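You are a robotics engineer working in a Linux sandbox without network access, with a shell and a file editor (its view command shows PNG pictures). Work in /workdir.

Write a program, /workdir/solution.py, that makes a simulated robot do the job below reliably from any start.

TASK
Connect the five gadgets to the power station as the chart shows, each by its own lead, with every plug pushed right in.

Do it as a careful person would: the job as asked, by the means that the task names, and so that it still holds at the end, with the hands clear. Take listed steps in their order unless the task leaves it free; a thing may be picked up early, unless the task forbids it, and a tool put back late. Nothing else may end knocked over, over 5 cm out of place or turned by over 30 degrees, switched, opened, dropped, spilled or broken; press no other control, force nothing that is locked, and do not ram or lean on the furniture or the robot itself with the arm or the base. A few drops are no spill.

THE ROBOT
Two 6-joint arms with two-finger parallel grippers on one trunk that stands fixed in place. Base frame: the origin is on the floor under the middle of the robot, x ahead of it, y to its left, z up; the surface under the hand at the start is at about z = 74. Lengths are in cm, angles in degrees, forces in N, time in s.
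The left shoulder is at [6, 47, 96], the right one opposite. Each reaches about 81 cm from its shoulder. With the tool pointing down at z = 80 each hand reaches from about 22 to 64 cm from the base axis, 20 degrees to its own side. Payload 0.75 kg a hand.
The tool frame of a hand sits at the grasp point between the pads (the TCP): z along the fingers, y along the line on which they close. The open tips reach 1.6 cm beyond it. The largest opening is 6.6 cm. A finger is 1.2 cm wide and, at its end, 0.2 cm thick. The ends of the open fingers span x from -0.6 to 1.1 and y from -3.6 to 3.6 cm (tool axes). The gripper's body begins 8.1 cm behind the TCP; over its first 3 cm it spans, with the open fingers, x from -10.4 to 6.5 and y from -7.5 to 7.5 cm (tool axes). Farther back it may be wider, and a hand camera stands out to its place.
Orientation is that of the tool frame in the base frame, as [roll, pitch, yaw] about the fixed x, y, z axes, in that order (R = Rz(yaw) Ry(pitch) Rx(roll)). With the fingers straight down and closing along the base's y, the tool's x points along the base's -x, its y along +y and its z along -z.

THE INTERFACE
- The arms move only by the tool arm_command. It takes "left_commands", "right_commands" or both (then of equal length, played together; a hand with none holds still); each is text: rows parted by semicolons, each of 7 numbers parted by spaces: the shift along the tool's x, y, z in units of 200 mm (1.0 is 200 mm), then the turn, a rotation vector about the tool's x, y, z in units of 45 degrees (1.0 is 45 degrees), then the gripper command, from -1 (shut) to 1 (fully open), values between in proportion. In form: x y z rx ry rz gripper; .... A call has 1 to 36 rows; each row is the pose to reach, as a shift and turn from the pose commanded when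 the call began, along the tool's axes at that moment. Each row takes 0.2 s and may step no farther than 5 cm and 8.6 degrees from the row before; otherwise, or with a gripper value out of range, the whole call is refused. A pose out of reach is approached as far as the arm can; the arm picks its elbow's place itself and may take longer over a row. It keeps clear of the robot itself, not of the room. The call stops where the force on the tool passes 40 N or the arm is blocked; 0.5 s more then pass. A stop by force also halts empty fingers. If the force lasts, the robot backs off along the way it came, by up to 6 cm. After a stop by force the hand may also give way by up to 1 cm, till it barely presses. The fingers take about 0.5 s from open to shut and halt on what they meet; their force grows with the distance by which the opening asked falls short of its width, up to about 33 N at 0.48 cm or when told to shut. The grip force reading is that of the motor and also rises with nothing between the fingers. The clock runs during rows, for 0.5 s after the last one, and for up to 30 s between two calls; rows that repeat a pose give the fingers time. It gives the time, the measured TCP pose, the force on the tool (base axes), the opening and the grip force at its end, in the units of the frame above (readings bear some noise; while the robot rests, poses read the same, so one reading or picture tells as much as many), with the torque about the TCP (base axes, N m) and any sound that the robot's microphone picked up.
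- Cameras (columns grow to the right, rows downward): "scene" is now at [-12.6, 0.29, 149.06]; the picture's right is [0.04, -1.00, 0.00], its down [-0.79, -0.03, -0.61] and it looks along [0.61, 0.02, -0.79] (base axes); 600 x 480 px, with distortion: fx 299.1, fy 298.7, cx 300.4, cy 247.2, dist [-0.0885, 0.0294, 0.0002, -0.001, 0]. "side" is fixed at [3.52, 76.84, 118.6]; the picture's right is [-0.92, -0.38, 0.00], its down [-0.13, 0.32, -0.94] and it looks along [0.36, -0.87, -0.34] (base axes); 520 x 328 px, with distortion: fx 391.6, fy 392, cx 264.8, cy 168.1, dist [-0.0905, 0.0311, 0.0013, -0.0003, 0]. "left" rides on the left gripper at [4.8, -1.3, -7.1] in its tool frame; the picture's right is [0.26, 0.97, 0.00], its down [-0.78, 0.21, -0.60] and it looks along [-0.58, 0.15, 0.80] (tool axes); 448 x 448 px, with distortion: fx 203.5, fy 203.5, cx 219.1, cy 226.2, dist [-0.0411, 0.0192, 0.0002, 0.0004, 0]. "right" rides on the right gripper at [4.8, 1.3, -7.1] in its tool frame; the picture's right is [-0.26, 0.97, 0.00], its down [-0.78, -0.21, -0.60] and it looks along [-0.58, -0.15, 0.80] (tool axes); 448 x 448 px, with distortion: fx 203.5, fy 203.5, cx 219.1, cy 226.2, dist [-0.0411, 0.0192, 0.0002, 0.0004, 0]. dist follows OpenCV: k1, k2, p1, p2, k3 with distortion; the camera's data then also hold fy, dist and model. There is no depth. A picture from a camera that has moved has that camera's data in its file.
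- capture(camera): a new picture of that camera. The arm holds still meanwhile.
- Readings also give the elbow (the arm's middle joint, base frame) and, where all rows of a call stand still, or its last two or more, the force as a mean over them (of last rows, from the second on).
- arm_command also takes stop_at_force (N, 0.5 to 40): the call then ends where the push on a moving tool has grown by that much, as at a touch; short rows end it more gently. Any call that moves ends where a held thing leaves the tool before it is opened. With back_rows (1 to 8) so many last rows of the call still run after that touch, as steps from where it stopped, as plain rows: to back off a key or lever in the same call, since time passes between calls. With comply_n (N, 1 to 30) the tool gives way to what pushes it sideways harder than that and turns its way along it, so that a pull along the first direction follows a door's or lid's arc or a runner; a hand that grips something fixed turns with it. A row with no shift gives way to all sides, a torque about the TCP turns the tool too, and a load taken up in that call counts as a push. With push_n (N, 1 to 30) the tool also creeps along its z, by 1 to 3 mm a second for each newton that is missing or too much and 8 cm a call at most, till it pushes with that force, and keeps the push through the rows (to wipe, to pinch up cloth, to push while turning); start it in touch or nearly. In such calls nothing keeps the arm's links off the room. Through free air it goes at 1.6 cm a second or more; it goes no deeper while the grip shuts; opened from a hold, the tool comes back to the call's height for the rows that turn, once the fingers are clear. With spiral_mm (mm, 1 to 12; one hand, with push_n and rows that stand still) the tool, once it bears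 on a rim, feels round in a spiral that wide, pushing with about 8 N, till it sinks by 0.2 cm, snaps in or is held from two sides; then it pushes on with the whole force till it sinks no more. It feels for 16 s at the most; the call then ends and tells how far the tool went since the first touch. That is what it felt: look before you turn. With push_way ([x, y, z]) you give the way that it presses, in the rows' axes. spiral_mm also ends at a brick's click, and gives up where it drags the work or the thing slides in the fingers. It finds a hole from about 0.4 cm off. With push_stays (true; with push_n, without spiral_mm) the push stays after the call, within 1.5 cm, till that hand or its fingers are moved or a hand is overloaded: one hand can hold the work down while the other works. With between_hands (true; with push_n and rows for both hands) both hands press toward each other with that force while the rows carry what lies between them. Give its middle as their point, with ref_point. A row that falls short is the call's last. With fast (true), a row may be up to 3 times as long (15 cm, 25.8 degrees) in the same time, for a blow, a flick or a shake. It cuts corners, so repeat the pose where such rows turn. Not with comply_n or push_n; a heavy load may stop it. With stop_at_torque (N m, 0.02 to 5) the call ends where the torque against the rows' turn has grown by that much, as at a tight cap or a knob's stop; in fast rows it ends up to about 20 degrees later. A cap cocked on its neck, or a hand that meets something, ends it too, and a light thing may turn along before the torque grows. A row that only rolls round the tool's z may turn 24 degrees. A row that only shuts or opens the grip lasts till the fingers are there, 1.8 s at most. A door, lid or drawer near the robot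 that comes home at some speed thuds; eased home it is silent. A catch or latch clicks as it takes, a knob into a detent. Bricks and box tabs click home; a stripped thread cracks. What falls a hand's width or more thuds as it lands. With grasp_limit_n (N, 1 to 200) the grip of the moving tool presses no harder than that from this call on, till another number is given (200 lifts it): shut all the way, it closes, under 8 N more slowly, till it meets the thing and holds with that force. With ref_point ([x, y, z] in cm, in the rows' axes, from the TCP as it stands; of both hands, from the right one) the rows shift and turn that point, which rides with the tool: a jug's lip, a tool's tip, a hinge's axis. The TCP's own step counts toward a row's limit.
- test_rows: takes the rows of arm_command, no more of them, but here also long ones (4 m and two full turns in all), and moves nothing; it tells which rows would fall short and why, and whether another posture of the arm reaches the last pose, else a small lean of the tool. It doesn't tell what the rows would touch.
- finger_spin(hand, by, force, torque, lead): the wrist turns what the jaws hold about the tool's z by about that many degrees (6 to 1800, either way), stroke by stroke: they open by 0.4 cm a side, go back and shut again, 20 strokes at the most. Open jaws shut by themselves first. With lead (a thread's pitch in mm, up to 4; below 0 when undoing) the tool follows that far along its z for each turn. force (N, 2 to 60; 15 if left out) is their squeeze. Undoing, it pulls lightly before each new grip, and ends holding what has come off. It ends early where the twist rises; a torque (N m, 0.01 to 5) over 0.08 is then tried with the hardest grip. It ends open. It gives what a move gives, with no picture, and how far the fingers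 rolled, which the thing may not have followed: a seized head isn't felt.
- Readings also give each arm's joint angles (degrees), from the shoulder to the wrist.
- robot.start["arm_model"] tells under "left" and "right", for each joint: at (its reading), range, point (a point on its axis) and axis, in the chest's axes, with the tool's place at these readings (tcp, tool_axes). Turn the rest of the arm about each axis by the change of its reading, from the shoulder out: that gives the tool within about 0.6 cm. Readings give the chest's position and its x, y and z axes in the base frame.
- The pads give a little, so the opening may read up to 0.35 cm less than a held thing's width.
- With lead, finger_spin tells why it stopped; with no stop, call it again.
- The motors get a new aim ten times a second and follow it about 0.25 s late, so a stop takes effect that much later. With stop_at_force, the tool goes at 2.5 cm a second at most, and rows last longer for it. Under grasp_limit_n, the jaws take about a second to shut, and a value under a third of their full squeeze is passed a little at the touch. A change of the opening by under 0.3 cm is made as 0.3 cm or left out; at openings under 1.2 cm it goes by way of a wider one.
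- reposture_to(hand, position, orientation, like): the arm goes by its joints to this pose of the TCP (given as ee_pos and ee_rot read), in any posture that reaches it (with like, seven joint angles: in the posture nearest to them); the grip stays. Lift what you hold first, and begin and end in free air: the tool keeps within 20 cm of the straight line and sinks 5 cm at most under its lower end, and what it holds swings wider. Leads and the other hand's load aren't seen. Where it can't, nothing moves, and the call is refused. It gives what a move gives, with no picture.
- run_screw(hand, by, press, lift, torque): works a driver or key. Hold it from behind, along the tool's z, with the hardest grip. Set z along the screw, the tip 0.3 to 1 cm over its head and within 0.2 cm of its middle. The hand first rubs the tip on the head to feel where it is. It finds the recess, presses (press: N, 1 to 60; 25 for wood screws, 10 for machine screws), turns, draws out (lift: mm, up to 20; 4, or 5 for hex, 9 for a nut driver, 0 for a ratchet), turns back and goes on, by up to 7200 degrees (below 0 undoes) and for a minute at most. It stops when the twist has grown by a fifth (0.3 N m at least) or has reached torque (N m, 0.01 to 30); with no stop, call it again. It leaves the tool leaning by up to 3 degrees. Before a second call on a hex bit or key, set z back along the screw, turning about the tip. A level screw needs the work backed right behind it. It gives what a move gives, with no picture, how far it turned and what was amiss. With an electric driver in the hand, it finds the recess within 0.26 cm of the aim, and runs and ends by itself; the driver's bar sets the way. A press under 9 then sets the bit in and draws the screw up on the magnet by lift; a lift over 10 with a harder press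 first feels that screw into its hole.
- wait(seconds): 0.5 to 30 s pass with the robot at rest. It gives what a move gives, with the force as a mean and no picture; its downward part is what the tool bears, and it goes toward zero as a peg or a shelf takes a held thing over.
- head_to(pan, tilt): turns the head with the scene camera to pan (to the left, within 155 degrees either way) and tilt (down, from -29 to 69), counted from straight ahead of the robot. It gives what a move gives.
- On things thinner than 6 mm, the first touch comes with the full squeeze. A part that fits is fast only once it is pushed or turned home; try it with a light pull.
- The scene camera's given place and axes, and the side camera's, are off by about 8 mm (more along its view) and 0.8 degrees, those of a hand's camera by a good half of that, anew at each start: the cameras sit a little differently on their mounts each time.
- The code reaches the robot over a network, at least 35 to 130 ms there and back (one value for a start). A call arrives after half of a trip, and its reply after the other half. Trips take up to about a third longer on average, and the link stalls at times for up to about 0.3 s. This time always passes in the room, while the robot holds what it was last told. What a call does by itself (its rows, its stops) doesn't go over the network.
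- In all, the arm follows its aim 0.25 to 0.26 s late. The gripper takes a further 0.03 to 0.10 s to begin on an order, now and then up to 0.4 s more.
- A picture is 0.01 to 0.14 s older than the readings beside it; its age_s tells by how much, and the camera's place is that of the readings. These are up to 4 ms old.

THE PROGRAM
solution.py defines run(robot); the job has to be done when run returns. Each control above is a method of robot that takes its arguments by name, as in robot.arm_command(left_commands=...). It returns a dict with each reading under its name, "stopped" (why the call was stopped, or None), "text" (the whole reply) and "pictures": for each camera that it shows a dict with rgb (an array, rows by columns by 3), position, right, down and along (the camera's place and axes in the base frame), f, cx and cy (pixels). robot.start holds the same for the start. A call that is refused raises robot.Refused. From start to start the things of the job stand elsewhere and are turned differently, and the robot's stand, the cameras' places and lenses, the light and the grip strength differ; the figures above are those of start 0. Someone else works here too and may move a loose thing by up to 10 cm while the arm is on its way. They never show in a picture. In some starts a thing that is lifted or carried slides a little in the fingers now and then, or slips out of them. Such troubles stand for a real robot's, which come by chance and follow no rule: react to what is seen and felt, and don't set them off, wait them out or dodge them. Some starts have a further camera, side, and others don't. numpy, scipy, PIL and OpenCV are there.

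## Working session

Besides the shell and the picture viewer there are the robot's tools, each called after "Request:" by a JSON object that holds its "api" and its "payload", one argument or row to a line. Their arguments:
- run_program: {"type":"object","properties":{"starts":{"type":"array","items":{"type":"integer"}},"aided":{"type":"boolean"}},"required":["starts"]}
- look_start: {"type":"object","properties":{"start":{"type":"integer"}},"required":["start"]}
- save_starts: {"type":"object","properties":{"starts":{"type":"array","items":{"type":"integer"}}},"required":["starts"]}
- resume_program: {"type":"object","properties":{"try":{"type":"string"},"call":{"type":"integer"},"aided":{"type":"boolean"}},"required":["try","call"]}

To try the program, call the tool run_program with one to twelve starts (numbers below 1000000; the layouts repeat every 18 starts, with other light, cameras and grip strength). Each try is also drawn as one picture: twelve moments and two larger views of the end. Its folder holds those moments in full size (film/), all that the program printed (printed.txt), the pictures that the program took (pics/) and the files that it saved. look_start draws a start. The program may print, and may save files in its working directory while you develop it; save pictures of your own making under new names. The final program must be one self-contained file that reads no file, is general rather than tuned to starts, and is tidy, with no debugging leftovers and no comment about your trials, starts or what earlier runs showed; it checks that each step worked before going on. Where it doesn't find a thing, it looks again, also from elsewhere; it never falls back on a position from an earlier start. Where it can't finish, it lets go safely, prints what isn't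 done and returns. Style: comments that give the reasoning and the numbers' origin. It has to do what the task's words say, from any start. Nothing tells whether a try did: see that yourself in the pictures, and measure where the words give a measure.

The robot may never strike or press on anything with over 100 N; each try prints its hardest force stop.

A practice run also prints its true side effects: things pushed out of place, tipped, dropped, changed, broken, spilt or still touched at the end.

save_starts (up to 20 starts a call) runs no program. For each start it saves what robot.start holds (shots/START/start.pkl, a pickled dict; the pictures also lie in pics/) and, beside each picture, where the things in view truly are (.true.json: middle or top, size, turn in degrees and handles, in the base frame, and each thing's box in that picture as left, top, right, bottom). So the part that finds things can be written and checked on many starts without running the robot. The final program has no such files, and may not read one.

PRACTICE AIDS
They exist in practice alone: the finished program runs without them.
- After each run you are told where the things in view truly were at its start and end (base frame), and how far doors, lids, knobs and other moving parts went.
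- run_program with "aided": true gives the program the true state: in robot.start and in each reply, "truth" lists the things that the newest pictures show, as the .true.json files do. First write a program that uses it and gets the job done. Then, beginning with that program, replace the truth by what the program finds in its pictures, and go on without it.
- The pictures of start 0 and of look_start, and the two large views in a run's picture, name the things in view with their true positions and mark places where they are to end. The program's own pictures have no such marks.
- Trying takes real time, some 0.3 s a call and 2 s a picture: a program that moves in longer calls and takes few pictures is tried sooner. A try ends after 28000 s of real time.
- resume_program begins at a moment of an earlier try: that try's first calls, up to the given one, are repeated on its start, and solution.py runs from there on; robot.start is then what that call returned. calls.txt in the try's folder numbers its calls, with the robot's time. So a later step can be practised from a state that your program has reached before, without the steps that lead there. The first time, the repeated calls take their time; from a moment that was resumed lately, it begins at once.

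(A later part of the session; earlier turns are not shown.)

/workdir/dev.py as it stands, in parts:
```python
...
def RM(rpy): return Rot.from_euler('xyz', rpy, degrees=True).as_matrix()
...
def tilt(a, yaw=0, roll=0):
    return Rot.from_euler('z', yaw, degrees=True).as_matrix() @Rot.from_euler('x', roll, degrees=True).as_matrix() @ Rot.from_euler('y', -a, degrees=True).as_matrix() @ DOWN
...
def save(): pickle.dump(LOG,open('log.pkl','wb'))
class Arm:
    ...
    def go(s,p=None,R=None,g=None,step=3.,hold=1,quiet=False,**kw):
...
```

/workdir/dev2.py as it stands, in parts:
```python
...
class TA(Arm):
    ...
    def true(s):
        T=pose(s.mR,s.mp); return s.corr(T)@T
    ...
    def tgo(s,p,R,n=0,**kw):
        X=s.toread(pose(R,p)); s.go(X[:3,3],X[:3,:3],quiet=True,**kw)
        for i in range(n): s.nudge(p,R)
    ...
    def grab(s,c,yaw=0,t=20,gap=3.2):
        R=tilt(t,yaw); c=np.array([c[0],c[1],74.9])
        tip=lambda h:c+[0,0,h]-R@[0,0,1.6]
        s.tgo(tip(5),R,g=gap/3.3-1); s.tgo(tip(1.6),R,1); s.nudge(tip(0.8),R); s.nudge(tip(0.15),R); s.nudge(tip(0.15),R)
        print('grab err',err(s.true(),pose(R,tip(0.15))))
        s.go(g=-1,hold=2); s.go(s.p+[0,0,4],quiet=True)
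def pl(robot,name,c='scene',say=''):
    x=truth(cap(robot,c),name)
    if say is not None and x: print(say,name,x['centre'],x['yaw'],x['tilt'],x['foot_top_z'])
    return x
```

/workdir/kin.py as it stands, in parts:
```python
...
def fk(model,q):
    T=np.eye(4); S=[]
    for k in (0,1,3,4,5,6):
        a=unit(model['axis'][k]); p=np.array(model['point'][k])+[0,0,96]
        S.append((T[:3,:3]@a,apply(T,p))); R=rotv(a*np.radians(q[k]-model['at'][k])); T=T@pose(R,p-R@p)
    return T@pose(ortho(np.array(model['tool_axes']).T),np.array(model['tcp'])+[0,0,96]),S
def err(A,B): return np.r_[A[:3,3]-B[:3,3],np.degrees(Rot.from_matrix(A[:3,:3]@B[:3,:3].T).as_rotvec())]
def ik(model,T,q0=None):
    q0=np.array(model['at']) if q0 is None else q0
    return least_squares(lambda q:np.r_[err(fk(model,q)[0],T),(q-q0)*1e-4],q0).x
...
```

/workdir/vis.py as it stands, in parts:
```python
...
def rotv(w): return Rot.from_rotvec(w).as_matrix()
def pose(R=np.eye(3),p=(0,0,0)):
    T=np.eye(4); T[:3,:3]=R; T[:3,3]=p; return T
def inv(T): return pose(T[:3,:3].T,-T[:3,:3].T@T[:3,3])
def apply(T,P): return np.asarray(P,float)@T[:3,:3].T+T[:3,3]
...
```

```bash
cd /workdir; cat > solution.py <<'E'
import sys; sys.path.insert(0,'/workdir')
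from dev2 import *
def run(robot):
    L=TA(robot,'left'); R=TA(robot,'right')
    R.go([28,-40,98],tilt(0),quiet=True)
    name='yellow wide plug'; m=robot.start['arm_model']['left']
    L.grab([38.1,27.9],t=10); 
    Rt=tilt(10)
    L.tgo([37,4.7,81],Rt); L.tgo([37,4.7,79.2],Rt,1)
    offs=[]
    def note(say,pic=True):
        T=L.true(); x=None
        if pic: x=pl(robot,name,'left',None); offs.append(apply(inv(T),x['centre']))
        q=ik(m,pose(L.mR,L.mp),np.array(L.o['left_joint angles'])); qc=ik(m,pose(L.R,L.p),q)
        if say is not None: print(say,(x['centre'],x['yaw'],x['tilt']) if x else '','fk',apply(T,np.mean(offs[:10],0)),'rot',err(T,pose(Rt))[3:],'F',L.o['left_wrist_force'],L.o['left_torque'],'lag',np.delete(qc-q,2),L.o['stopped'] or '',[l for l in L.o['text'].split('\n') if not l.startswith(('time','left','right','chest','head'))])
    note('a')
    for d in (4,3.2,2.5,2,1.6,1.3,1.0,0.8,0.6,0.45,0.3,0.15):
        tgt=np.array([43.4,4.75,78.1])-Rt@np.mean(offs[:10],0)
        e=tgt-[d,0,0]-L.true()[:3,3]
        L.go(L.p+e*[1,.5,.5],quiet=True); note(None)
    note('pre')
    for i in range(2):
        L.go(L.p+[.2,0,0],quiet=True,hold=2); note('push')
    for i in range(16):
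        W=L.p-L.R@[0,0,20]; D=rotv([0,-np.radians(.5),0])
        L.go(W+D@(L.p-W),D@L.R,quiet=True,hold=2); note('wrist')
        if L.o['stopped']: break
    save()
E
```

```text
(no output)
```

Request:
{"api": "run_program", "payload": {
  "starts": [0],
  "aided": true
}}

```text
start 0: the program ran to its end; ended at 49 s after 66 calls; force stops 1, the hardest at 40 N; side effects: ch yellow a is still touched; picture: runs/011_start0/film.png
truly, at the start (base frame, cm): red charging lead middle [27.2, -15.5, 75.1]; red wide plug middle [38.6, -12.6, 75.3], turned -90.0 degrees; red small plug middle [38.6, -18.4, 75.5], turned -90.0 degrees; yellow charging lead middle [27.2, 25.0, 75.1]; yellow wide plug middle [38.6, 27.9, 75.3], turned -90.0 degrees; yellow small plug middle [38.5, 22.1, 75.3], turned -90.0 degrees; black charging lead middle [27.2, 11.5, 75.1]; black wide plug middle [38.6, 14.4, 75.3], turned -90.0 degrees; black small plug middle [38.6, 8.6, 75.5], turned -90.0 degrees; white charging lead middle [27.2, -29.0, 75.1]; white wide plug middle [38.6, -26.1, 75.3], turned -90.0 degrees; white small plug middle [38.5, -31.9, 75.3], turned -90.0 degrees; purple charging lead middle [27.2, -2.0, 75.1]; purple wide plug middle [38.6, 0.9, 75.3], turned -90.0 degrees; purple small plug middle [38.5, -4.9, 75.3], turned -90.0 degrees; charging board middle [37.7, -2.0, 76.0], turned -90.0 degrees
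truly, at the end (base frame, cm): red charging lead middle [27.2, -15.5, 75.1]; red wide plug middle [38.6, -12.6, 75.3], turned -90.0 degrees; red small plug middle [38.7, -18.4, 75.5], turned -90.0 degrees; yellow charging lead middle [31.9, 10.5, 76.8]; yellow wide plug middle [43.9, 4.6, 77.8], turned -87.0 degrees; yellow small plug middle [39.1, 20.7, 75.5], turned 129.0 degrees; black charging lead middle [27.3, 10.7, 75.1]; black wide plug middle [38.6, 14.4, 75.3], turned -87.0 degrees; black small plug middle [38.7, 8.6, 75.5], turned -89.0 degrees; white charging lead middle [27.2, -29.0, 75.1]; white wide plug middle [38.6, -26.1, 75.3], turned -90.0 degrees; white small plug middle [38.5, -31.9, 75.3], turned -90.0 degrees; purple charging lead middle [27.2, -2.0, 75.1]; purple wide plug middle [38.6, 0.9, 75.3], turned -90.0 degrees; purple small plug middle [38.5, -4.9, 75.3], turned -90.0 degrees; charging board middle [37.7, -2.0, 76.0], turned -90.0 degrees
fk [43.39  4.74 78.02] rot [0.4  0.25 0.17] F [-16.6, 17.6, 2.2] [-0.24, -0.26, -0.02] lag [-0.28  0.42 -0.22 -0.47 -0.15  0.11]  []
wrist ([43.5, 4.7, 78.0], -88.0, 92) fk [43.5   4.72 78.01] rot [0.41 0.05 0.06] F [-7.9, 6.8, 3.3] [0.22, 0.34, 0.1] lag [-0.26  0.33 -0.11 -0.75 -0.35  0.37]  []
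wrist ([43.6, 4.7, 78.0], -88.0, 93) fk [43.6   4.68 77.99] rot [ 0.41 -0.35  0.15] F [-8.9, 6.8, 4.4] [0.1, 0.28, 0.09] lag [-0.33  0.25 -0.05 -0.81 -0.43  0.23]  []
wrist ([43.6, 4.7, 78.0], -88.0, 93) fk [43.61  4.68 77.97] rot [ 0.5  -0.54  0.26] F [-4.6, 1.1, 4.8] [0.25, 0.47, 0.17] lag [-0.41  0.22 -0.07 -1.   -0.67  0.15]  []
wrist ([43.6, 4.7, 78.0], -88.0, 93) fk [43.64  4.67 77.96] rot [ 0.6  -0.74  0.27] F [-14.7, 13.3, 5.1] [-0.06, 0.21, 0.14] lag [-0.47  0.19 -0.07 -1.2  -0.92  0.19]  []
wrist ([43.7, 4.7, 78.0], -88.0, 93) fk [43.7   4.67 77.95] rot [ 0.8  -1.14  0.29] F [-12.1, 10.3, 5.7] [0.22, 0.39, 0.19] lag [-0.58  0.11 -0.02 -1.14 -1.16  0.06]  []
wrist ([43.8, 4.7, 78.0], -88.0, 94) fk [43.78  4.6  77.94] rot [ 0.7  -1.44  0.46] F [-9.2, 3.5, 6.3] [0.26, 0.43, 0.29] lag [-0.64  0.06  0.02 -1.35 -1.22 -0.09]  []
wrist ([43.8, 4.6, 77.9], -88.0, 94) fk [43.78  4.6  77.93] rot [ 0.59 -1.45  0.64] F [-14.2, 10.2, 6.8] [0.31, 0.44, 0.26] lag [-0.63  0.06 -0.02 -1.87 -1.42 -0.01]  []
wrist ([43.9, 4.7, 77.9], -88.0, 95) fk [43.87  4.6  77.9 ] rot [ 0.6  -1.84  0.62] F [-8.9, 2.9, 8.0] [0.27, 0.51, 0.36] lag [-0.68  0.08 -0.17 -1.93 -1.37 -0.03]  []
wrist ([43.9, 4.6, 77.9], -88.0, 96) fk [43.89  4.6  77.84] rot [ 0.8  -2.33  0.64] F [-14.3, 9.8, 6.3] [0.07, 0.41, 0.34] lag [-0.85  0.05 -0.34 -1.77 -1.4  -0.29]  []
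wrist ([43.9, 4.7, 77.9], -88.0, 97) fk [43.91  4.59 77.82] rot [ 1.09 -2.72  0.58] F [-14.1, 8.1, 7.2] [0.21, 0.58, 0.38] lag [-1.02 -0.02 -0.31 -1.66 -1.71 -0.41]  []
wrist ([43.9, 4.6, 77.8], -87.0, 99) fk [43.97  4.57 77.72] rot [ 0.9  -2.92  0.42] F [-8.0, -2.0, 7.2] [0.35, 0.57, 0.43] lag [-0.99 -0.03 -0.56 -2.05 -1.45 -0.11]  []
wrist ([43.9, 4.6, 77.8], -87.0, 100) fk [43.95  4.62 77.7 ] rot [ 1.19 -3.11  0.67] F [-5.5, 6.2, 0.6] [-0.36, -0.24, -0.03] lag [0. 0. 0. 0. 0. 0.] stopped in row 3 (left hand): the force on the tool passed its limit at 40 N (the readings are from after the stop); the commanded pose is now the measured one ['stops so far: 1, the hardest at 40 N', 'stopped in row 3 (left hand): the force on the tool passed its limit at 40 N (the readings are from after the stop); the commanded pose is now the measured one']
```

```bash
cd /workdir; cat runs/011_start0/printed.txt | cut -c1-230 | head -14
```

```text
grab err [-0.18  0.08 -0.3   0.23  0.14 -0.2 ]
left go [37.4  29.27 76.48] -> [37.64, 28.86, 76.75] [-178.9, 8.0, -174.7] F [5.6, -4.5, 0.8] 1.61 33.1 
a ([38.1, 4.4, 78.5], -88.0, 91) fk [38.1  4.4 78.5] rot [-0.42 -0.02 -0.13] F [3.5, -6.1, 5.1] [0.22, 0.27, 0.06] lag [ 0.06 -0.13  1.68 -0.58 -0.84  0.57]  []
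pre ([43.2, 4.8, 78.1], -88.0, 91) fk [43.23  4.75 78.11] rot [0.29 0.05 0.23] F [-15.8, 18.0, 1.2] [-0.23, -0.29, -0.02] lag [-0.12  0.35  0.07 -0.36 -0.17  0.14]  []
push ([43.4, 4.8, 78.0], -88.0, 92) fk [43.35  4.73 78.02] rot [0.29 0.15 0.24] F [-15.1, 15.9, 2.2] [-0.22, -0.28, -0.02] lag [-0.17  0.27  0.04 -0.45 -0.12  0.12]  []
push ([43.4, 4.8, 78.0], -88.0, 92) fk [43.39  4.74 78.02] rot [0.4  0.25 0.17] F [-16.6, 17.6, 2.2] [-0.24, -0.26, -0.02] lag [-0.28  0.42 -0.22 -0.47 -0.15  0.11]  []
wrist ([43.5, 4.7, 78.0], -88.0, 92) fk [43.5   4.72 78.01] rot [0.41 0.05 0.06] F [-7.9, 6.8, 3.3] [0.22, 0.34, 0.1] lag [-0.26  0.33 -0.11 -0.75 -0.35  0.37]  []
wrist ([43.6, 4.7, 78.0], -88.0, 93) fk [43.6   4.68 77.99] rot [ 0.41 -0.35  0.15] F [-8.9, 6.8, 4.4] [0.1, 0.28, 0.09] lag [-0.33  0.25 -0.05 -0.81 -0.43  0.23]  []
wrist ([43.6, 4.7, 78.0], -88.0, 93) fk [43.61  4.68 77.97] rot [ 0.5  -0.54  0.26] F [-4.6, 1.1, 4.8] [0.25, 0.47, 0.17] lag [-0.41  0.22 -0.07 -1.   -0.67  0.15]  []
wrist ([43.6, 4.7, 78.0], -88.0, 93) fk [43.64  4.67 77.96] rot [ 0.6  -0.74  0.27] F [-14.7, 13.3, 5.1] [-0.06, 0.21, 0.14] lag [-0.47  0.19 -0.07 -1.2  -0.92  0.19]  []
wrist ([43.7, 4.7, 78.0], -88.0, 93) fk [43.7   4.67 77.95] rot [ 0.8  -1.14  0.29] F [-12.1, 10.3, 5.7] [0.22, 0.39, 0.19] lag [-0.58  0.11 -0.02 -1.14 -1.16  0.06]  []
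wrist ([43.8, 4.7, 78.0], -88.0, 94) fk [43.78  4.6  77.94] rot [ 0.7  -1.44  0.46] F [-9.2, 3.5, 6.3] [0.26, 0.43, 0.29] lag [-0.64  0.06  0.02 -1.35 -1.22 -0.09]  []
wrist ([43.8, 4.6, 77.9], -88.0, 94) fk [43.78  4.6  77.93] rot [ 0.59 -1.45  0.64] F [-14.2, 10.2, 6.8] [0.31, 0.44, 0.26] lag [-0.63  0.06 -0.02 -1.87 -1.42 -0.01]  []
wrist ([43.9, 4.7, 77.9], -88.0, 95) fk [43.87  4.6  77.9 ] rot [ 0.6  -1.84  0.62] F [-8.9, 2.9, 8.0] [0.27, 0.51, 0.36] lag [-0.68  0.08 -0.17 -1.93 -1.37 -0.03]  []
```

```bash
cd /workdir; cat > solution.py <<'E'
import sys; sys.path.insert(0,'/workdir')
from dev2 import *
def run(robot):
    L=TA(robot,'left'); R=TA(robot,'right')
    R.go([28,-40,98],tilt(0),quiet=True)
    m=robot.start['arm_model']['left']; rec=[]
    Rt=tilt(10)
    L.tgo([40,8,86],Rt,g=-1)
    p=np.round(L.p,2); rpy=np.round(Rot.from_matrix(L.R).as_euler('xyz',degrees=True),1)
    o=robot.reposture_to(hand='left',position=p.tolist(),orientation=rpy.tolist()); print(o['text']); L.o=o; L.p=p; L.R=RM(rpy)
    def note(say):
        q=ik(m,pose(L.mR,L.mp),np.array(L.o['left_joint angles'])); qc=ik(m,pose(L.R,L.p),q); Tf,S=fk(m,q)
        F=np.array(L.o['left_wrist_force']); tau=np.array([a@(np.cross(Tf[:3,3]-p,F)/100+L.o['left_torque']) for a,p in S])
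        rec.append((say,q,qc,L.o))
        print(say,L.o['time'],L.mp,'F',F,L.o['left_torque'],'lag',np.delete(qc-q,2),'tau',tau,L.o['stopped'] or '')
    def wait(t): L.o=robot.wait(seconds=t); note('wait')
    note('rep'); wait(5); wait(10); wait(30)
    for d in ([2,0,0],[-2,0,0],[0,2,0],[0,-2,0],[0,0,2],[0,0,-2]):
        L.go(L.p+d,quiet=True,step=.5); note(str(d)); wait(2); wait(5)
    L.tgo([41,8,81.5],Rt); L.tgo([43,8,81.5],Rt); note('near')
    for i in range(10):
        L.go(L.p+[.4,0,0],quiet=True,step=.2); note('push'); wait(5); wait(10)
        if np.linalg.norm(L.o['left_wrist_force'])>30: break
    wait(30)
    L.go(L.p+[-6,0,1],quiet=True); note('back')
    L.tgo([41,8,77.5],Rt); note('near')
    for i in range(10):
        L.go(L.p+[0,0,-.4],quiet=True,step=.2); note('down'); wait(5); wait(10)
        if np.linalg.norm(L.o['left_wrist_force'])>30: break
    pickle.dump((m,rec),open('rec.pkl','wb'))
E
```

```text
(no output)
```

Request:
{"api": "run_program", "payload": {
  "starts": [0]
}}

```text
start 0: the program ran to its end; ended at 497 s after 89 calls; force stops 1, the hardest at 40 N; side effects: ch board is still touched; picture: runs/012_start0/film.png
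truly, at the start (base frame, cm): red charging lead middle [27.2, -15.5, 75.1]; red wide plug middle [38.6, -12.6, 75.3], turned -90.0 degrees; red small plug middle [38.6, -18.4, 75.5], turned -90.0 degrees; yellow charging lead middle [27.2, 25.0, 75.1]; yellow wide plug middle [38.6, 27.9, 75.3], turned -90.0 degrees; yellow small plug middle [38.5, 22.1, 75.3], turned -90.0 degrees; black charging lead middle [27.2, 11.5, 75.1]; black wide plug middle [38.6, 14.4, 75.3], turned -90.0 degrees; black small plug middle [38.6, 8.6, 75.5], turned -90.0 degrees; white charging lead middle [27.2, -29.0, 75.1]; white wide plug middle [38.6, -26.1, 75.3], turned -90.0 degrees; white small plug middle [38.5, -31.9, 75.3], turned -90.0 degrees; purple charging lead middle [27.2, -2.0, 75.1]; purple wide plug middle [38.6, 0.9, 75.3], turned -90.0 degrees; purple small plug middle [38.5, -4.9, 75.3], turned -90.0 degrees; charging board middle [37.7, -2.0, 76.0], turned -90.0 degrees
truly, at the end (base frame, cm): red charging lead middle [27.3, -15.5, 75.1]; red wide plug middle [38.7, -12.7, 75.3], turned -90.0 degrees; red small plug middle [38.8, -18.5, 75.5], turned -90.0 degrees; yellow charging lead middle [27.3, 25.0, 75.1]; yellow wide plug middle [38.8, 27.8, 75.3], turned -90.0 degrees; yellow small plug middle [38.6, 22.0, 75.3], turned -90.0 degrees; black charging lead middle [27.4, 11.5, 75.1]; black wide plug middle [38.8, 14.3, 75.3], turned -90.0 degrees; black small plug middle [38.8, 8.5, 75.5], turned -90.0 degrees; white charging lead middle [27.3, -29.0, 75.1]; white wide plug middle [38.7, -26.2, 75.3], turned -90.0 degrees; white small plug middle [38.6, -32.0, 75.3], turned -90.0 degrees; purple charging lead middle [27.3, -2.0, 75.1]; purple wide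 plug middle [38.7, 0.8, 75.3], turned -90.0 degrees; purple small plug middle [38.6, -5.0, 75.3], turned -90.0 degrees; charging board middle [37.9, -2.2, 76.0], turned -90.0 degrees
.72 -0.09  1.01 -0.  ] 
wait 409.0 [41.4   8.71 76.65] F [-2.3  2.9  4.5] [0.01, 0.05, 0.01] lag [ 0.07  0.8  -0.03  0.17  0.08  0.1 ] tau [-0.16 -1.59  0.19 -0.02  0.68  0.01] 
down 410.4 [41.47  8.67 76.64] F [-1.8  3.1  9.4] [0.33, 0.37, 0.03] lag [ 0.09  1.27 -0.11  0.21 -0.03  0.13] tau [-0.44 -3.73 -0.75 -0.13  1.   -0.01] 
wait 416.0 [41.48  8.65 76.63] F [-2.9  3.8 11.2] [0.1, 0.23, -0.03] lag [ 0.05  1.25 -0.11  0.33  0.04  0.02] tau [-0.21 -4.7  -1.05 -0.09  0.93 -0.04] 
wait 426.6 [41.49  8.64 76.63] F [-3.7  3.6 10.9] [0.1, 0.19, -0.03] lag [ 0.07  1.28 -0.16  0.26  0.15  0.09] tau [ 0.17 -4.5  -0.86  0.01  0.97 -0.04] 
down 428.0 [41.56  8.53 76.65] F [-3.1  3.1 13.3] [0.4, 0.38, 0.0] lag [ 0.04  1.7  -0.07  0.29 -0.09  0.08] tau [ 0.09 -5.57 -1.46 -0.08  1.11 -0.05] 
wait 433.6 [41.58  8.51 76.64] F [-6.1  6.3 14.8] [0.13, 0.2, -0.01] lag [ 0.03  1.72 -0.14  0.34  0.1   0.05] tau [ 0.12 -5.83 -0.58 -0.01  1.61 -0.02] 
wait 444.1 [41.61  8.49 76.64] F [-4.6  5.6 14.4] [0.05, 0.17, -0.06] lag [ 0.04  1.66 -0.02  0.33  0.05  0.07] tau [-0.16 -6.   -1.11 -0.12  1.24 -0.06] 
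down 445.5 [41.61  8.48 76.64] F [-7.6  7.4 17.1] [0.41, 0.42, -0.01] lag [ 0.01  2.15 -0.11  0.39 -0.3   0.13] tau [ 0.3  -6.33 -0.19  0.02  2.26 -0.06] 
wait 451.1 [41.67  8.44 76.64] F [-5.2  6.8 18.2] [0.25, 0.33, -0.01] lag [ 0.05  2.08  0.03  0.31 -0.28  0.24] tau [-0.41 -7.5  -1.43 -0.2   1.67 -0.04] 
wait 461.7 [41.7   8.41 76.64] F [-6.   6.1 17.9] [0.11, 0.24, -0.05] lag [ 0.03  2.04  0.1   0.42 -0.26  0.14] tau [ 0.19 -7.51 -1.52 -0.04  1.48 -0.06] 
down 463.1 [41.71  8.37 76.64] F [-9.9 10.8 22.2] [0.43, 0.49, -0.01] lag [-0.    2.53  0.02  0.43 -0.53  0.15] tau [-0.02 -8.19 -0.06 -0.05  2.99 -0.06] 
wait 468.7 [41.76  8.32 76.64] F [-8.4  9.2 22.1] [0.35, 0.38, 0.0] lag [ 0.03  2.46  0.16  0.34 -0.51  0.24] tau [-0.04 -8.71 -0.98 -0.11  2.42 -0.04] 
wait 479.2 [41.8   8.28 76.62] F [-6.7  7.9 20.3] [0.18, 0.26, -0.03] lag [ 0.02  2.41  0.19  0.39 -0.35  0.22] tau [-0.2  -8.38 -1.47 -0.17  1.84 -0.05] 
down 480.7 [41.84  8.23 76.62] F [-12.3  12.6  25.9] [0.47, 0.48, 0.0] lag [ 0.01  2.87  0.19  0.38 -0.66  0.25] tau [ 0.25 -9.59 -0.02 -0.    3.46 -0.05] 
wait 486.3 [41.89  8.18 76.63] F [-9.9 10.4 24.5] [0.36, 0.38, -0.06] lag [ 0.01  2.83  0.26  0.42 -0.57  0.24] tau [ 0.17 -9.65 -0.98 -0.11  2.7  -0.1 ] 
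wait 496.9 [41.94  8.14 76.63] F [-8.8  9.8 24.8] [0.2, 0.27, -0.07] lag [ 0.02  2.8   0.31  0.46 -0.44  0.22] tau [ -0.03 -10.24  -1.7   -0.18   2.26  -0.09]
```

```bash
cd /workdir; cat runs/012_start0/printed.txt | cut -c1-200 | sed 's/  */ /g'
```

```text
time: 6.0
left_ee_pos: [39.94, 8.69, 86.18]
left_ee_rot: [-178.5, 6.8, -176.2]
left_wrist_force: [2.4, -4.2, 5.7]
left_torque: [0.25, 0.09, 0.02]
left_finger_gap: 0.0
left_grip_force: 26.2
left_joint angles: [50.2, 33.9, 0.0, 78.7, -5.2, 62.3, 56.1]
left_elbow: [19.89, 30.29, 117.61]
right_ee_pos: [27.97, -39.72, 97.87]
right_ee_rot: [179.9, -0.8, 179.8]
right_wrist_force: [10.3, 4.3, 2.2]
right_torque: [-0.15, 0.28, -0.01]
right_finger_gap: 6.61
right_grip_force: 0.0
right_joint angles: [18.0, -21.5, 0.0, 127.4, 0.4, 74.8, 18.0]
right_elbow: [0.81, -48.7, 126.1]
chest position: [-0.01, -0.01, 96.0]
chest axes: [[1.0, 0.0, 0.0], [0.0, 1.0, 0.0], [0.0, 0.0, 1.0]]
head pan, tilt: [2.1, 52.4]
rep 6.0 [39.94 8.69 86.18] F [ 2.4 -4.2 5.7] [0.25, 0.09, 0.02] lag [-0.1 -0.2 -0.11 -0.08 0.25 0.01] tau [ 0.49 -3.13 -2.93 -0.04 -0.8 -0.01] 
wait 11.6 [39.91 8.84 85.95] F [-3. 2.7 2.8] [-0.23, -0.19, -0.01] lag [-0.01 -0.44 -0.12 -0.11 0.02 0.08] tau [ 0.24 -1.33 0.14 0.08 0.45 0.01] 
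wait 22.1 [39.87 8.92 85.79] F [-3. 2.6 2.2] [-0.11, -0.1, -0.02] lag [ 0.03 -0.58 -0.19 -0.16 -0.06 0.13] tau [ 0.28 -0.87 0.45 0.09 0.59 -0.01] 
wait 52.8 [39.85 9.02 85.51] F [-1.7 1.5 1.2] [0.03, 0.05, 0.01] lag [ 0.08 -0.87 -0.24 -0.15 -0.07 0.14] tau [ 0.13 -0.32 0.42 0.08 0.48 0.01] 
[2, 0, 0] 54.4 [41.57 9.12 85.57] F [-14.5 15. -0.5] [-0.21, -0.29, -0.02] lag [-0.09 -0.2 -1.3 -0.06 0.44 0. ] tau [0.18 2.08 6.27 0.21 3.8 0. ] 
wait 57.0 [41.63 9.1 85.62] F [-13. 14.1 -0.2] [-0.19, -0.3, 0.0] lag [-0.05 -0.26 -1.07 -0.07 0.29 0.06] tau [-0.1 1.75 5.65 0.09 3.48 0.02] 
wait 62.6 [41.7 9.04 85.67] F [-10.6 10.7 0.9] [-0.15, -0.18, -0.01] lag [-0.05 -0.32 -0.88 -0.04 0.28 -0.04] tau [0.21 0.85 4.15 0.19 2.74 0.01] 
[-2, 0, 0] 64.2 [39.75 9.27 84.1 ] F [ 14.8 -17.4 -3.5] [0.24, 0.24, 0.03] lag [ 0.22 -2.53 -0.11 -0.27 -0.08 0.42] tau [ 0.26 -0.61 -6.12 -0.08 -4.19 0. ] 
wait 66.8 [39.72 9.29 84.12] F [ 13.2 -14.3 -3.2] [0.21, 0.24, 0.02] lag [ 0.21 -2.45 -0.21 -0.27 -0.05 0.4 ] tau [-0.18 -0.38 -5.12 -0.19 -3.53 -0. ] 
wait 72.3 [39.66 9.32 84.19] F [ 9.9 -10.8 -3.1] [0.13, 0.22, 0.0] lag [ 0.15 -2.24 -0.46 -0.18 0.04 0.4 ] tau [-0.1 0.08 -3.66 -0.09 -2.65 -0.02] 
[0, 2, 0] 73.9 [39.75 11.11 84.37] F [ 13.5 -16.3 -2.6] [0.28, 0.26, 0.06] lag [ 0.08 -2.49 0.25 -0.18 -0.36 0.18] tau [ 0.6 -0.8 -5.96 0.04 -3.81 0.03] 
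wait 76.5 [39.74 11.15 84.38] F [ 12.2 -14.1 -2.5] [0.24, 0.22, 0.1] lag [ 0.1 -2.42 0.14 -0.18 -0.32 0.19] tau [ 0.28 -0.61 -5.21 -0.01 -3.36 0.07] 
wait 82.1 [39.74 11.21 84.46] F [ 7.4 -10.1 -3. ] [0.16, 0.15, 0.08] lag [ 0.17 -2.22 -0.04 -0.24 -0.26 0.2 ] tau [ 0.68 0.26 -3.11 0.2 -2.24 0.06] 
[0, -2, 0] 83.7 [39.96 9.26 85.67] F [-11.5 15.6 -1.5] [-0.3, -0.22, -0.06] lag [ 0.39 -0.47 -0.62 -0.24 0.02 0.59] tau [-0.9 2.39 6.21 -0.09 3.51 -0.03] 
wait 86.3 [39.95 9.18 85.72] F [-9.8 13.6 0.2] [-0.3, -0.17, -0.05] lag [ 0.29 -0.49 -0.49 -0.15 -0.03 0.56] tau [-0.86 1.28 4.91 -0.08 2.99 -0.02] 
wait 91.9 [40.02 9.08 85.74] F [-7.3 8.9 0.7] [-0.18, -0.13, -0.05] lag [ 0.3 -0.65 -0.16 -0.23 -0.12 0.62] tau [-0.21 0.6 3.22 0.03 2.06 -0.03] 
[0, 0, 2] 93.7 [39.74 9.39 86.23] F [-4.5 5.9 -6.6] [-0.3, -0.28, -0.05] lag [ 0.21 -2.05 -0.7 -0.01 0.06 0.18] tau [-0.25 3.65 3.79 0.04 1.12 -0.02] 
wait 96.3 [39.75 9.31 86.35] F [-2.4 4.7 -5.4] [-0.18, -0.26, -0.02] lag [ 0.18 -1.95 -0.65 -0.05 0.12 0.17] tau [-0.66 2.92 2.85 -0.19 0.78 0. ] 
wait 102.1 [39.81 9.23 86.53] F [ 2.3 -2.2 -3.2] [-0.12, -0.11, 0.01] lag [ 0.16 -1.91 -0.35 -0.03 -0.08 0.17] tau [-0.13 1.16 -0.22 -0.04 -0.76 0.02] 
[0, 0, -2] 103.9 [40.04 8.86 86.15] F [ 1.3 -2.9 6. ] [0.25, 0.25, 0.0] lag [ 0.16 -0.44 0.29 -0.25 -0.43 0.55] tau [ 0.49 -3.01 -2.37 0.08 -0.36 -0.03] 
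wait 106.5 [40.03 8.89 86.04] F [ 1.6 -2.3 4.3] [0.24, 0.26, 0.01] lag [ 0.18 -0.56 0.29 -0.28 -0.44 0.57] tau [ 0.16 -2.12 -1.78 0.01 -0.27 -0.01] 
wait 112.0 [39.97 8.96 85.89] F [-0.6 0.2 3. ] [0.16, 0.16, -0.02] lag [ 0.16 -0.55 -0.03 -0.2 -0.21 0.48] tau [ 0.18 -1.25 -0.48 0.03 0.28 -0.04] 
near 114.3 [42.79 9.19 81.2 ] F [-15.3 15.4 0.3] [-0.22, -0.32, -0.05] lag [ 0.11 -0.47 -0.56 -0.18 -0.13 0.21] tau [ 0.17 2.67 6.75 0.19 3.93 -0.03] 
push 115.5 [43.06 9.1 81.13] F [-15.5 15.9 1.7] [-0.27, -0.33, 0.02] lag [-0.06 -0.49 -0.67 -0.14 -0.02 0.01] tau [-0.04 1.98 6.44 0.19 3.97 0.05] 
wait 121.0 [43.16 9.07 81.17] F [-8.9 9.5 1. ] [-0.17, -0.21, -0.04] lag [-0.01 -0.54 -0.5 -0.12 -0. -0.04] tau [-0.11 1.13 3.75 0.04 2.31 -0.02] 
wait 131.6 [43.22 9.05 81.14] F [-4.4 4.5 1.2] [-0.11, -0.16, 0.01] lag [ 0.02 -0.67 -0.31 -0.13 -0.06 -0. ] tau [-0.02 0.11 1.55 0.02 1.05 0.02] 
push 132.8 [43.49 9.14 81.16] F [-16.2 15.7 1.5] [-0.26, -0.26, -0.05] lag [-0.01 -0.44 -0.69 -0.13 -0.05 -0.04] tau [ 0.3 2.18 6.61 0.29 4.08 -0.02] 
wait 138.4 [43.61 9.09 81.22] F [-9.2 9.8 1.6] [-0.06, -0.14, -0.02] lag [ 0.04 -0.52 -0.42 -0.12 -0.1 0.02] tau [-0.18 0.99 3.81 0. 2.51 -0.01] 
wait 149.0 [43.65 9.06 81.15] F [-5.4 4.2 2.5] [0.0, -0.09, 0.0] lag [ 0.05 -0.68 -0.26 -0.13 -0.09 0.03] tau [ 0.47 -0.39 1.44 0.13 1.24 -0. ] 
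push 150.2 [43.89 9.03 81.14] F [-16.5 15.8 1.7] [-0.22, -0.3, 0.0] lag [-0.09 -0.61 -0.41 -0.12 -0.17 -0.12] tau [0.28 2.11 6.58 0.26 4.14 0.02] 
wait 155.8 [43.96 9.03 81.16] F [-8.4 7.4 2. ] [-0.07, -0.13, 0.0] lag [-0.04 -0.68 -0.22 -0.13 -0.28 -0.05] tau [0.38 0.44 2.91 0.18 2.04 0.01] 
wait 166.4 [44.01 9.02 81.06] F [-3.9 3.8 2.2] [-0.06, -0.06, -0.03] lag [-0.01 -0.86 -0.09 -0.13 -0.24 -0.13] tau [ 0.07 -0.45 1.06 0.03 0.96 -0.02] 
push 167.6 [44.23 8.99 81.1 ] F [-16.9 15.9 1.3] [-0.19, -0.27, -0.02] lag [-0.17 -0.61 -0.48 -0.11 -0.11 -0.21] tau [0.37 2.43 6.81 0.29 4.26 0. ] 
wait 173.2 [44.36 8.93 81.17] F [-10. 10.1 2. ] [-0.15, -0.21, -0.03] lag [-0.12 -0.72 -0.14 -0.1 -0.2 -0.15] tau [-0.04 0.77 3.76 0.05 2.54 -0.01] 
wait 183.7 [44.38 8.89 81.13] F [-7. 4.6 2.4] [-0.1, -0.21, 0.0] lag [-0.1 -0.88 0.1 -0.2 -0.33 -0.08] tau [ 0.9 -0.3 1.72 0.27 1.36 0.01] 
push 184.9 [44.38 8.89 81.13] F [-18.7 17.3 2.1] [-0.3, -0.4, -0.07] lag [-0.4 -0.49 -0.62 -0.21 -0.28 -0.1 ] tau [ 0.56 2.15 7.08 0.3 4.52 -0.04] 
wait 190.5 [44.4 8.87 81.12] F [-15.2 11.6 3.5] [-0.3, -0.36, -0.05] lag [-0.37 -0.6 -0.43 -0.31 -0.43 -0.02] tau [ 1.39 0.45 4.59 0.52 3.22 -0.02] 
wait 201.1 [44.46 8.83 81.11] F [-10.3 9.4 3.8] [-0.29, -0.42, -0.06] lag [-0.35 -0.75 -0.16 -0.32 -0.54 0.01] tau [ 0.38 -0.49 2.87 0.08 2.21 -0.03] 
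push 202.3 [44.5 8.76 81.11] F [-26.1 22.6 5.6] [-0.43, -0.68, -0.12] lag [-0.59 -0.55 -0.51 -0.58 -0.73 0.08] tau [ 1.4 1.3 8.57 0.46 5.97 -0.08] 
wait 207.9 [44.51 8.72 81.1 ] F [-20.7 16.3 6. ] [-0.52, -0.66, -0.12] lag [-0.61 -0.63 -0.37 -0.58 -0.78 0.07] tau [ 1.77 -0.2 5.76 0.56 4.26 -0.07] 
wait 218.5 [44.5 8.65 81.1 ] F [-14.2 9.3 8.5] [-0.33, -0.46, -0.07] lag [-0.64 -0.76 -0.11 -0.67 -0.98 0.08] tau [ 1.94 -2.71 2.25 0.54 2.6 -0.04] 
push 219.7 [44.5 8.64 81.1 ] F [-29.1 22.1 5.3] [-0.53, -0.72, -0.04] lag [-0.92 -0.33 -0.92 -0.73 -0.82 -0.1 ] tau [2.69 1.62 9.05 0.98 6.21 0.01] 
wait 225.3 [44.51 8.62 81.11] F [-23.6 16.4 6.5] [-0.61, -0.83, -0.08] lag [-0.9 -0.41 -0.74 -0.83 -0.98 -0.03] tau [ 2.82 -0.35 6.05 0.88 4.49 -0.03] 
wait 235.9 [44.55 8.6 81.11] F [-19.6 11.8 7.5] [-0.43, -0.65, -0.04] lag [-0.85 -0.54 -0.48 -0.92 -1.16 0.06] tau [ 3.02 -1.55 4.07 0.91 3.52 -0. ] 
push 237.0 [44.49 8.55 81.12] F [-6.7 7.1 0.2] [-0.09, 0.0, -0.01] lag [0. 0. 0. 0. 0. 0.] tau [-0.15 1.28 2.96 0.08 1.88 -0. ] stopped in row 3 (left hand): the force on the tool passed its l
wait 242.6 [44.5 8.55 81.13] F [ 1.8 -1.1 0.3] [0.04, 0.1, 0.02] lag [-0.02 0.04 -0.06 0.09 0.08 -0.06] tau [-0.29 -0.37 -0.63 -0.06 -0.31 0.02] 
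wait 253.1 [44.5 8.55 81.12] F [-0.4 -1.4 1.5] [0.03, 0.06, -0.02] lag [-0.02 0.03 -0.06 0.09 0.1 -0.06] tau [ 0.71 -0.86 -0.6 0.22 -0.11 -0.02] 
push 254.3 [44.55 8.47 81.35] F [-16.8 15.5 -0.5] [-0.21, -0.33, 0.01] lag [-0.32 0.58 -0.64 0.02 0.04 -0.33] tau [0.49 3.23 6.91 0.28 4.17 0.03] 
wait 259.9 [44.56 8.45 81.37] F [-12.6 10.7 1.2] [-0.27, -0.4, -0.01] lag [-0.33 0.55 -0.55 0.01 -0.02 -0.23] tau [0.74 1.28 4.33 0.27 2.79 0.01] 
wait 270.5 [44.57 8.43 81.37] F [-8.4 5.9 2.2] [-0.28, -0.35, -0.02] lag [-0.33 0.41 -0.26 -0.01 -0.3 -0.22] tau [ 0.98 -0.17 2.07 0.32 1.53 0. ] 
push 271.7 [44.58 8.4 81.35] F [-24.2 21. 0.7] [-0.35, -0.51, 0.03] lag [-0.62 0.78 -1.02 -0.09 -0.13 -0.39] tau [1.21 3.69 9.13 0.56 5.74 0.06] 
wait 277.3 [44.59 8.38 81.35] F [-18.2 14.8 2.3] [-0.4, -0.54, -0.01] lag [-0.59 0.69 -0.84 -0.17 -0.28 -0.33] tau [1.33 1.49 5.92 0.49 3.95 0.02] 
wait 287.9 [44.6 8.32 81.37] F [-13.9 10.5 4.6] [-0.31, -0.45, -0.01] lag [-0.6 0.56 -0.53 -0.26 -0.52 -0.29] tau [ 1.33 -0.53 3.47 0.42 2.84 0.02] 
wait 318.5 [44.64 8.27 81.36] F [-8.7 3.7 4.4] [0.0, -0.19, 0.03] lag [-0.61 0.51 -0.47 -0.25 -0.39 -0.31] tau [ 1.91 -1.27 1.29 0.55 1.55 0.03] 
back 319.9 [39.38 8.86 80.99] F [ 15.2 -16. -4. ] [0.23, 0.32, 0.04] lag [ 0.24 -1.51 0.43 0.17 -0.15 0.19] tau [-0.5 -0.9 -6.09 -0.24 -3.98 0.02] 
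near 321.1 [41.49 8.58 78.92] F [ 3.1 -4.6 4.6] [0.31, 0.21, 0.02] lag [-0. 0.94 0.26 0.35 -0.04 -0.22] tau [ 0.42 -2.97 -2.86 -0.05 -0.82 -0.02] 
down 322.5 [41.54 8.61 78.65] F [ 3.8 -4.2 4.9] [0.31, 0.22, -0.01] lag [ 0.08 1.2 0.03 0.3 0.16 -0.11] tau [ 0.04 -3.17 -3. -0.19 -0.85 -0.05] 
wait 328.1 [41.48 8.69 78.43] F [-3.8 2.1 3.1] [0.05, 0.0, 0.0] lag [ 0.1 0.98 -0.01 0.25 0.14 -0.08] tau [ 0.71 -0.86 0.64 0.2 0.76 -0.01] 
wait 338.7 [41.42 8.77 78.25] F [-2.4 0.4 3.5] [0.13, 0.05, 0.01] lag [ 0.09 0.84 -0.11 0.3 0.17 -0.15] tau [ 0.77 -1.36 -0.16 0.17 0.41 -0.01] 
down 340.1 [41.4 8.77 77.83] F [-4.4 4.1 4.8] [0.28, 0.22, 0.04] lag [ 0.11 0.82 -0.12 0.18 0.14 0.04] tau [ 0.19 -1.06 1.2 0.09 1.44 0.01] 
wait 345.7 [41.41 8.76 77.74] F [-2.6 3.7 3.6] [0.21, 0.19, 0.02] lag [ 0.11 0.7 -0.08 0.19 0.23 0.03] tau [-0.34 -0.77 0.93 -0.06 1.11 -0. ] 
wait 356.2 [41.42 8.78 77.62] F [-2.2 2.9 2.7] [0.11, 0.09, -0.02] lag [ 0.14 0.58 -0.12 0.2 0.39 0.03] tau [-0.17 -0.6 0.72 -0.05 0.81 -0.03] 
down 357.6 [41.47 8.7 77.59] F [ 0.7 -1. 4.3] [0.25, 0.26, 0.05] lag [ 0.14 0.96 -0.05 0.13 0.16 0.11] tau [ 0.04 -2.11 -1.25 -0. 0.03 0.02] 
wait 363.2 [41.43 8.72 77.47] F [0.2 1.5 4.2] [0.19, 0.17, -0.01] lag [ 0.09 0.85 -0.1 0.22 0.23 -0. ] tau [-0.6 -1.75 -0.52 -0.23 0.38 -0.03] 
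wait 373.8 [41.36 8.77 77.3 ] F [-1.4 1.9 2.6] [0.07, 0.08, -0.02] lag [ 0.06 0.69 -0.15 0.26 0.23 0.01] tau [-0.12 -0.81 0.26 -0.04 0.52 -0.03] 
down 375.2 [41.36 8.73 77.23] F [-2.4 2.1 4.9] [0.29, 0.29, 0.03] lag [ 0.02 1.09 -0.21 0.27 0.02 0. ] tau [ 0.15 -1.55 0.23 0.07 0.93 -0. ] 
wait 380.8 [41.36 8.76 77.17] F [-4.4 3.7 4.5] [0.19, 0.18, 0.05] lag [ 0.07 1.03 -0.22 0.16 0.04 0.12] tau [ 0.32 -1.01 1.11 0.17 1.28 0.03] 
wait 391.4 [41.37 8.75 77. ] F [-2.7 3.5 2.6] [0.11, 0.08, 0.04] lag [ 0.08 0.82 -0.18 0.18 0.22 0.09] tau [-0.25 -0.38 1.05 -0.02 0.97 0.03] 
down 392.8 [41.4 8.75 76.83] F [-4.6 4.5 5.4] [0.28, 0.27, 0.05] lag [ 0.1 1.05 -0.12 0.15 -0.07 0.16] tau [ 0.12 -1.2 1.28 0.11 1.54 0.02] 
wait 398.4 [41.4 8.74 76.78] F [-2.3 3.6 4. ] [0.18, 0.17, 0.02] lag [ 0.09 0.98 -0.1 0.16 -0.03 0.15] tau [-0.41 -1.02 0.72 -0.09 1.01 -0. ] 
wait 409.0 [41.4 8.71 76.65] F [-2.3 2.9 4.5] [0.01, 0.05, 0.01] lag [ 0.07 0.8 -0.03 0.17 0.08 0.1 ] tau [-0.16 -1.59 0.19 -0.02 0.68 0.01] 
down 410.4 [41.47 8.67 76.64] F [-1.8 3.1 9.4] [0.33, 0.37, 0.03] lag [ 0.09 1.27 -0.11 0.21 -0.03 0.13] tau [-0.44 -3.73 -0.75 -0.13 1. -0.01] 
wait 416.0 [41.48 8.65 76.63] F [-2.9 3.8 11.2] [0.1, 0.23, -0.03] lag [ 0.05 1.25 -0.11 0.33 0.04 0.02] tau [-0.21 -4.7 -1.05 -0.09 0.93 -0.04] 
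wait 426.6 [41.49 8.64 76.63] F [-3.7 3.6 10.9] [0.1, 0.19, -0.03] lag [ 0.07 1.28 -0.16 0.26 0.15 0.09] tau [ 0.17 -4.5 -0.86 0.01 0.97 -0.04] 
down 428.0 [41.56 8.53 76.65] F [-3.1 3.1 13.3] [0.4, 0.38, 0.0] lag [ 0.04 1.7 -0.07 0.29 -0.09 0.08] tau [ 0.09 -5.57 -1.46 -0.08 1.11 -0.05] 
wait 433.6 [41.58 8.51 76.64] F [-6.1 6.3 14.8] [0.13, 0.2, -0.01] lag [ 0.03 1.72 -0.14 0.34 0.1 0.05] tau [ 0.12 -5.83 -0.58 -0.01 1.61 -0.02] 
wait 444.1 [41.61 8.49 76.64] F [-4.6 5.6 14.4] [0.05, 0.17, -0.06] lag [ 0.04 1.66 -0.02 0.33 0.05 0.07] tau [-0.16 -6. -1.11 -0.12 1.24 -0.06] 
down 445.5 [41.61 8.48 76.64] F [-7.6 7.4 17.1] [0.41, 0.42, -0.01] lag [ 0.01 2.15 -0.11 0.39 -0.3 0.13] tau [ 0.3 -6.33 -0.19 0.02 2.26 -0.06] 
wait 451.1 [41.67 8.44 76.64] F [-5.2 6.8 18.2] [0.25, 0.33, -0.01] lag [ 0.05 2.08 0.03 0.31 -0.28 0.24] tau [-0.41 -7.5 -1.43 -0.2 1.67 -0.04] 
wait 461.7 [41.7 8.41 76.64] F [-6. 6.1 17.9] [0.11, 0.24, -0.05] lag [ 0.03 2.04 0.1 0.42 -0.26 0.14] tau [ 0.19 -7.51 -1.52 -0.04 1.48 -0.06] 
down 463.1 [41.71 8.37 76.64] F [-9.9 10.8 22.2] [0.43, 0.49, -0.01] lag [-0. 2.53 0.02 0.43 -0.53 0.15] tau [-0.02 -8.19 -0.06 -0.05 2.99 -0.06] 
wait 468.7 [41.76 8.32 76.64] F [-8.4 9.2 22.1] [0.35, 0.38, 0.0] lag [ 0.03 2.46 0.16 0.34 -0.51 0.24] tau [-0.04 -8.71 -0.98 -0.11 2.42 -0.04] 
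wait 479.2 [41.8 8.28 76.62] F [-6.7 7.9 20.3] [0.18, 0.26, -0.03] lag [ 0.02 2.41 0.19 0.39 -0.35 0.22] tau [-0.2 -8.38 -1.47 -0.17 1.84 -0.05] 
down 480.7 [41.84 8.23 76.62] F [-12.3 12.6 25.9] [0.47, 0.48, 0.0] lag [ 0.01 2.87 0.19 0.38 -0.66 0.25] tau [ 0.25 -9.59 -0.02 -0. 3.46 -0.05] 
wait 486.3 [41.89 8.18 76.63] F [-9.9 10.4 24.5] [0.36, 0.38, -0.06] lag [ 0.01 2.83 0.26 0.42 -0.57 0.24] tau [ 0.17 -9.65 -0.98 -0.11 2.7 -0.1 ] 
wait 496.9 [41.94 8.14 76.63] F [-8.8 9.8 24.8] [0.2, 0.27, -0.07] lag [ 0.02 2.8 0.31 0.46 -0.44 0.22] tau [ -0.03 -10.24 -1.7 -0.18 2.26 -0.09] 
```

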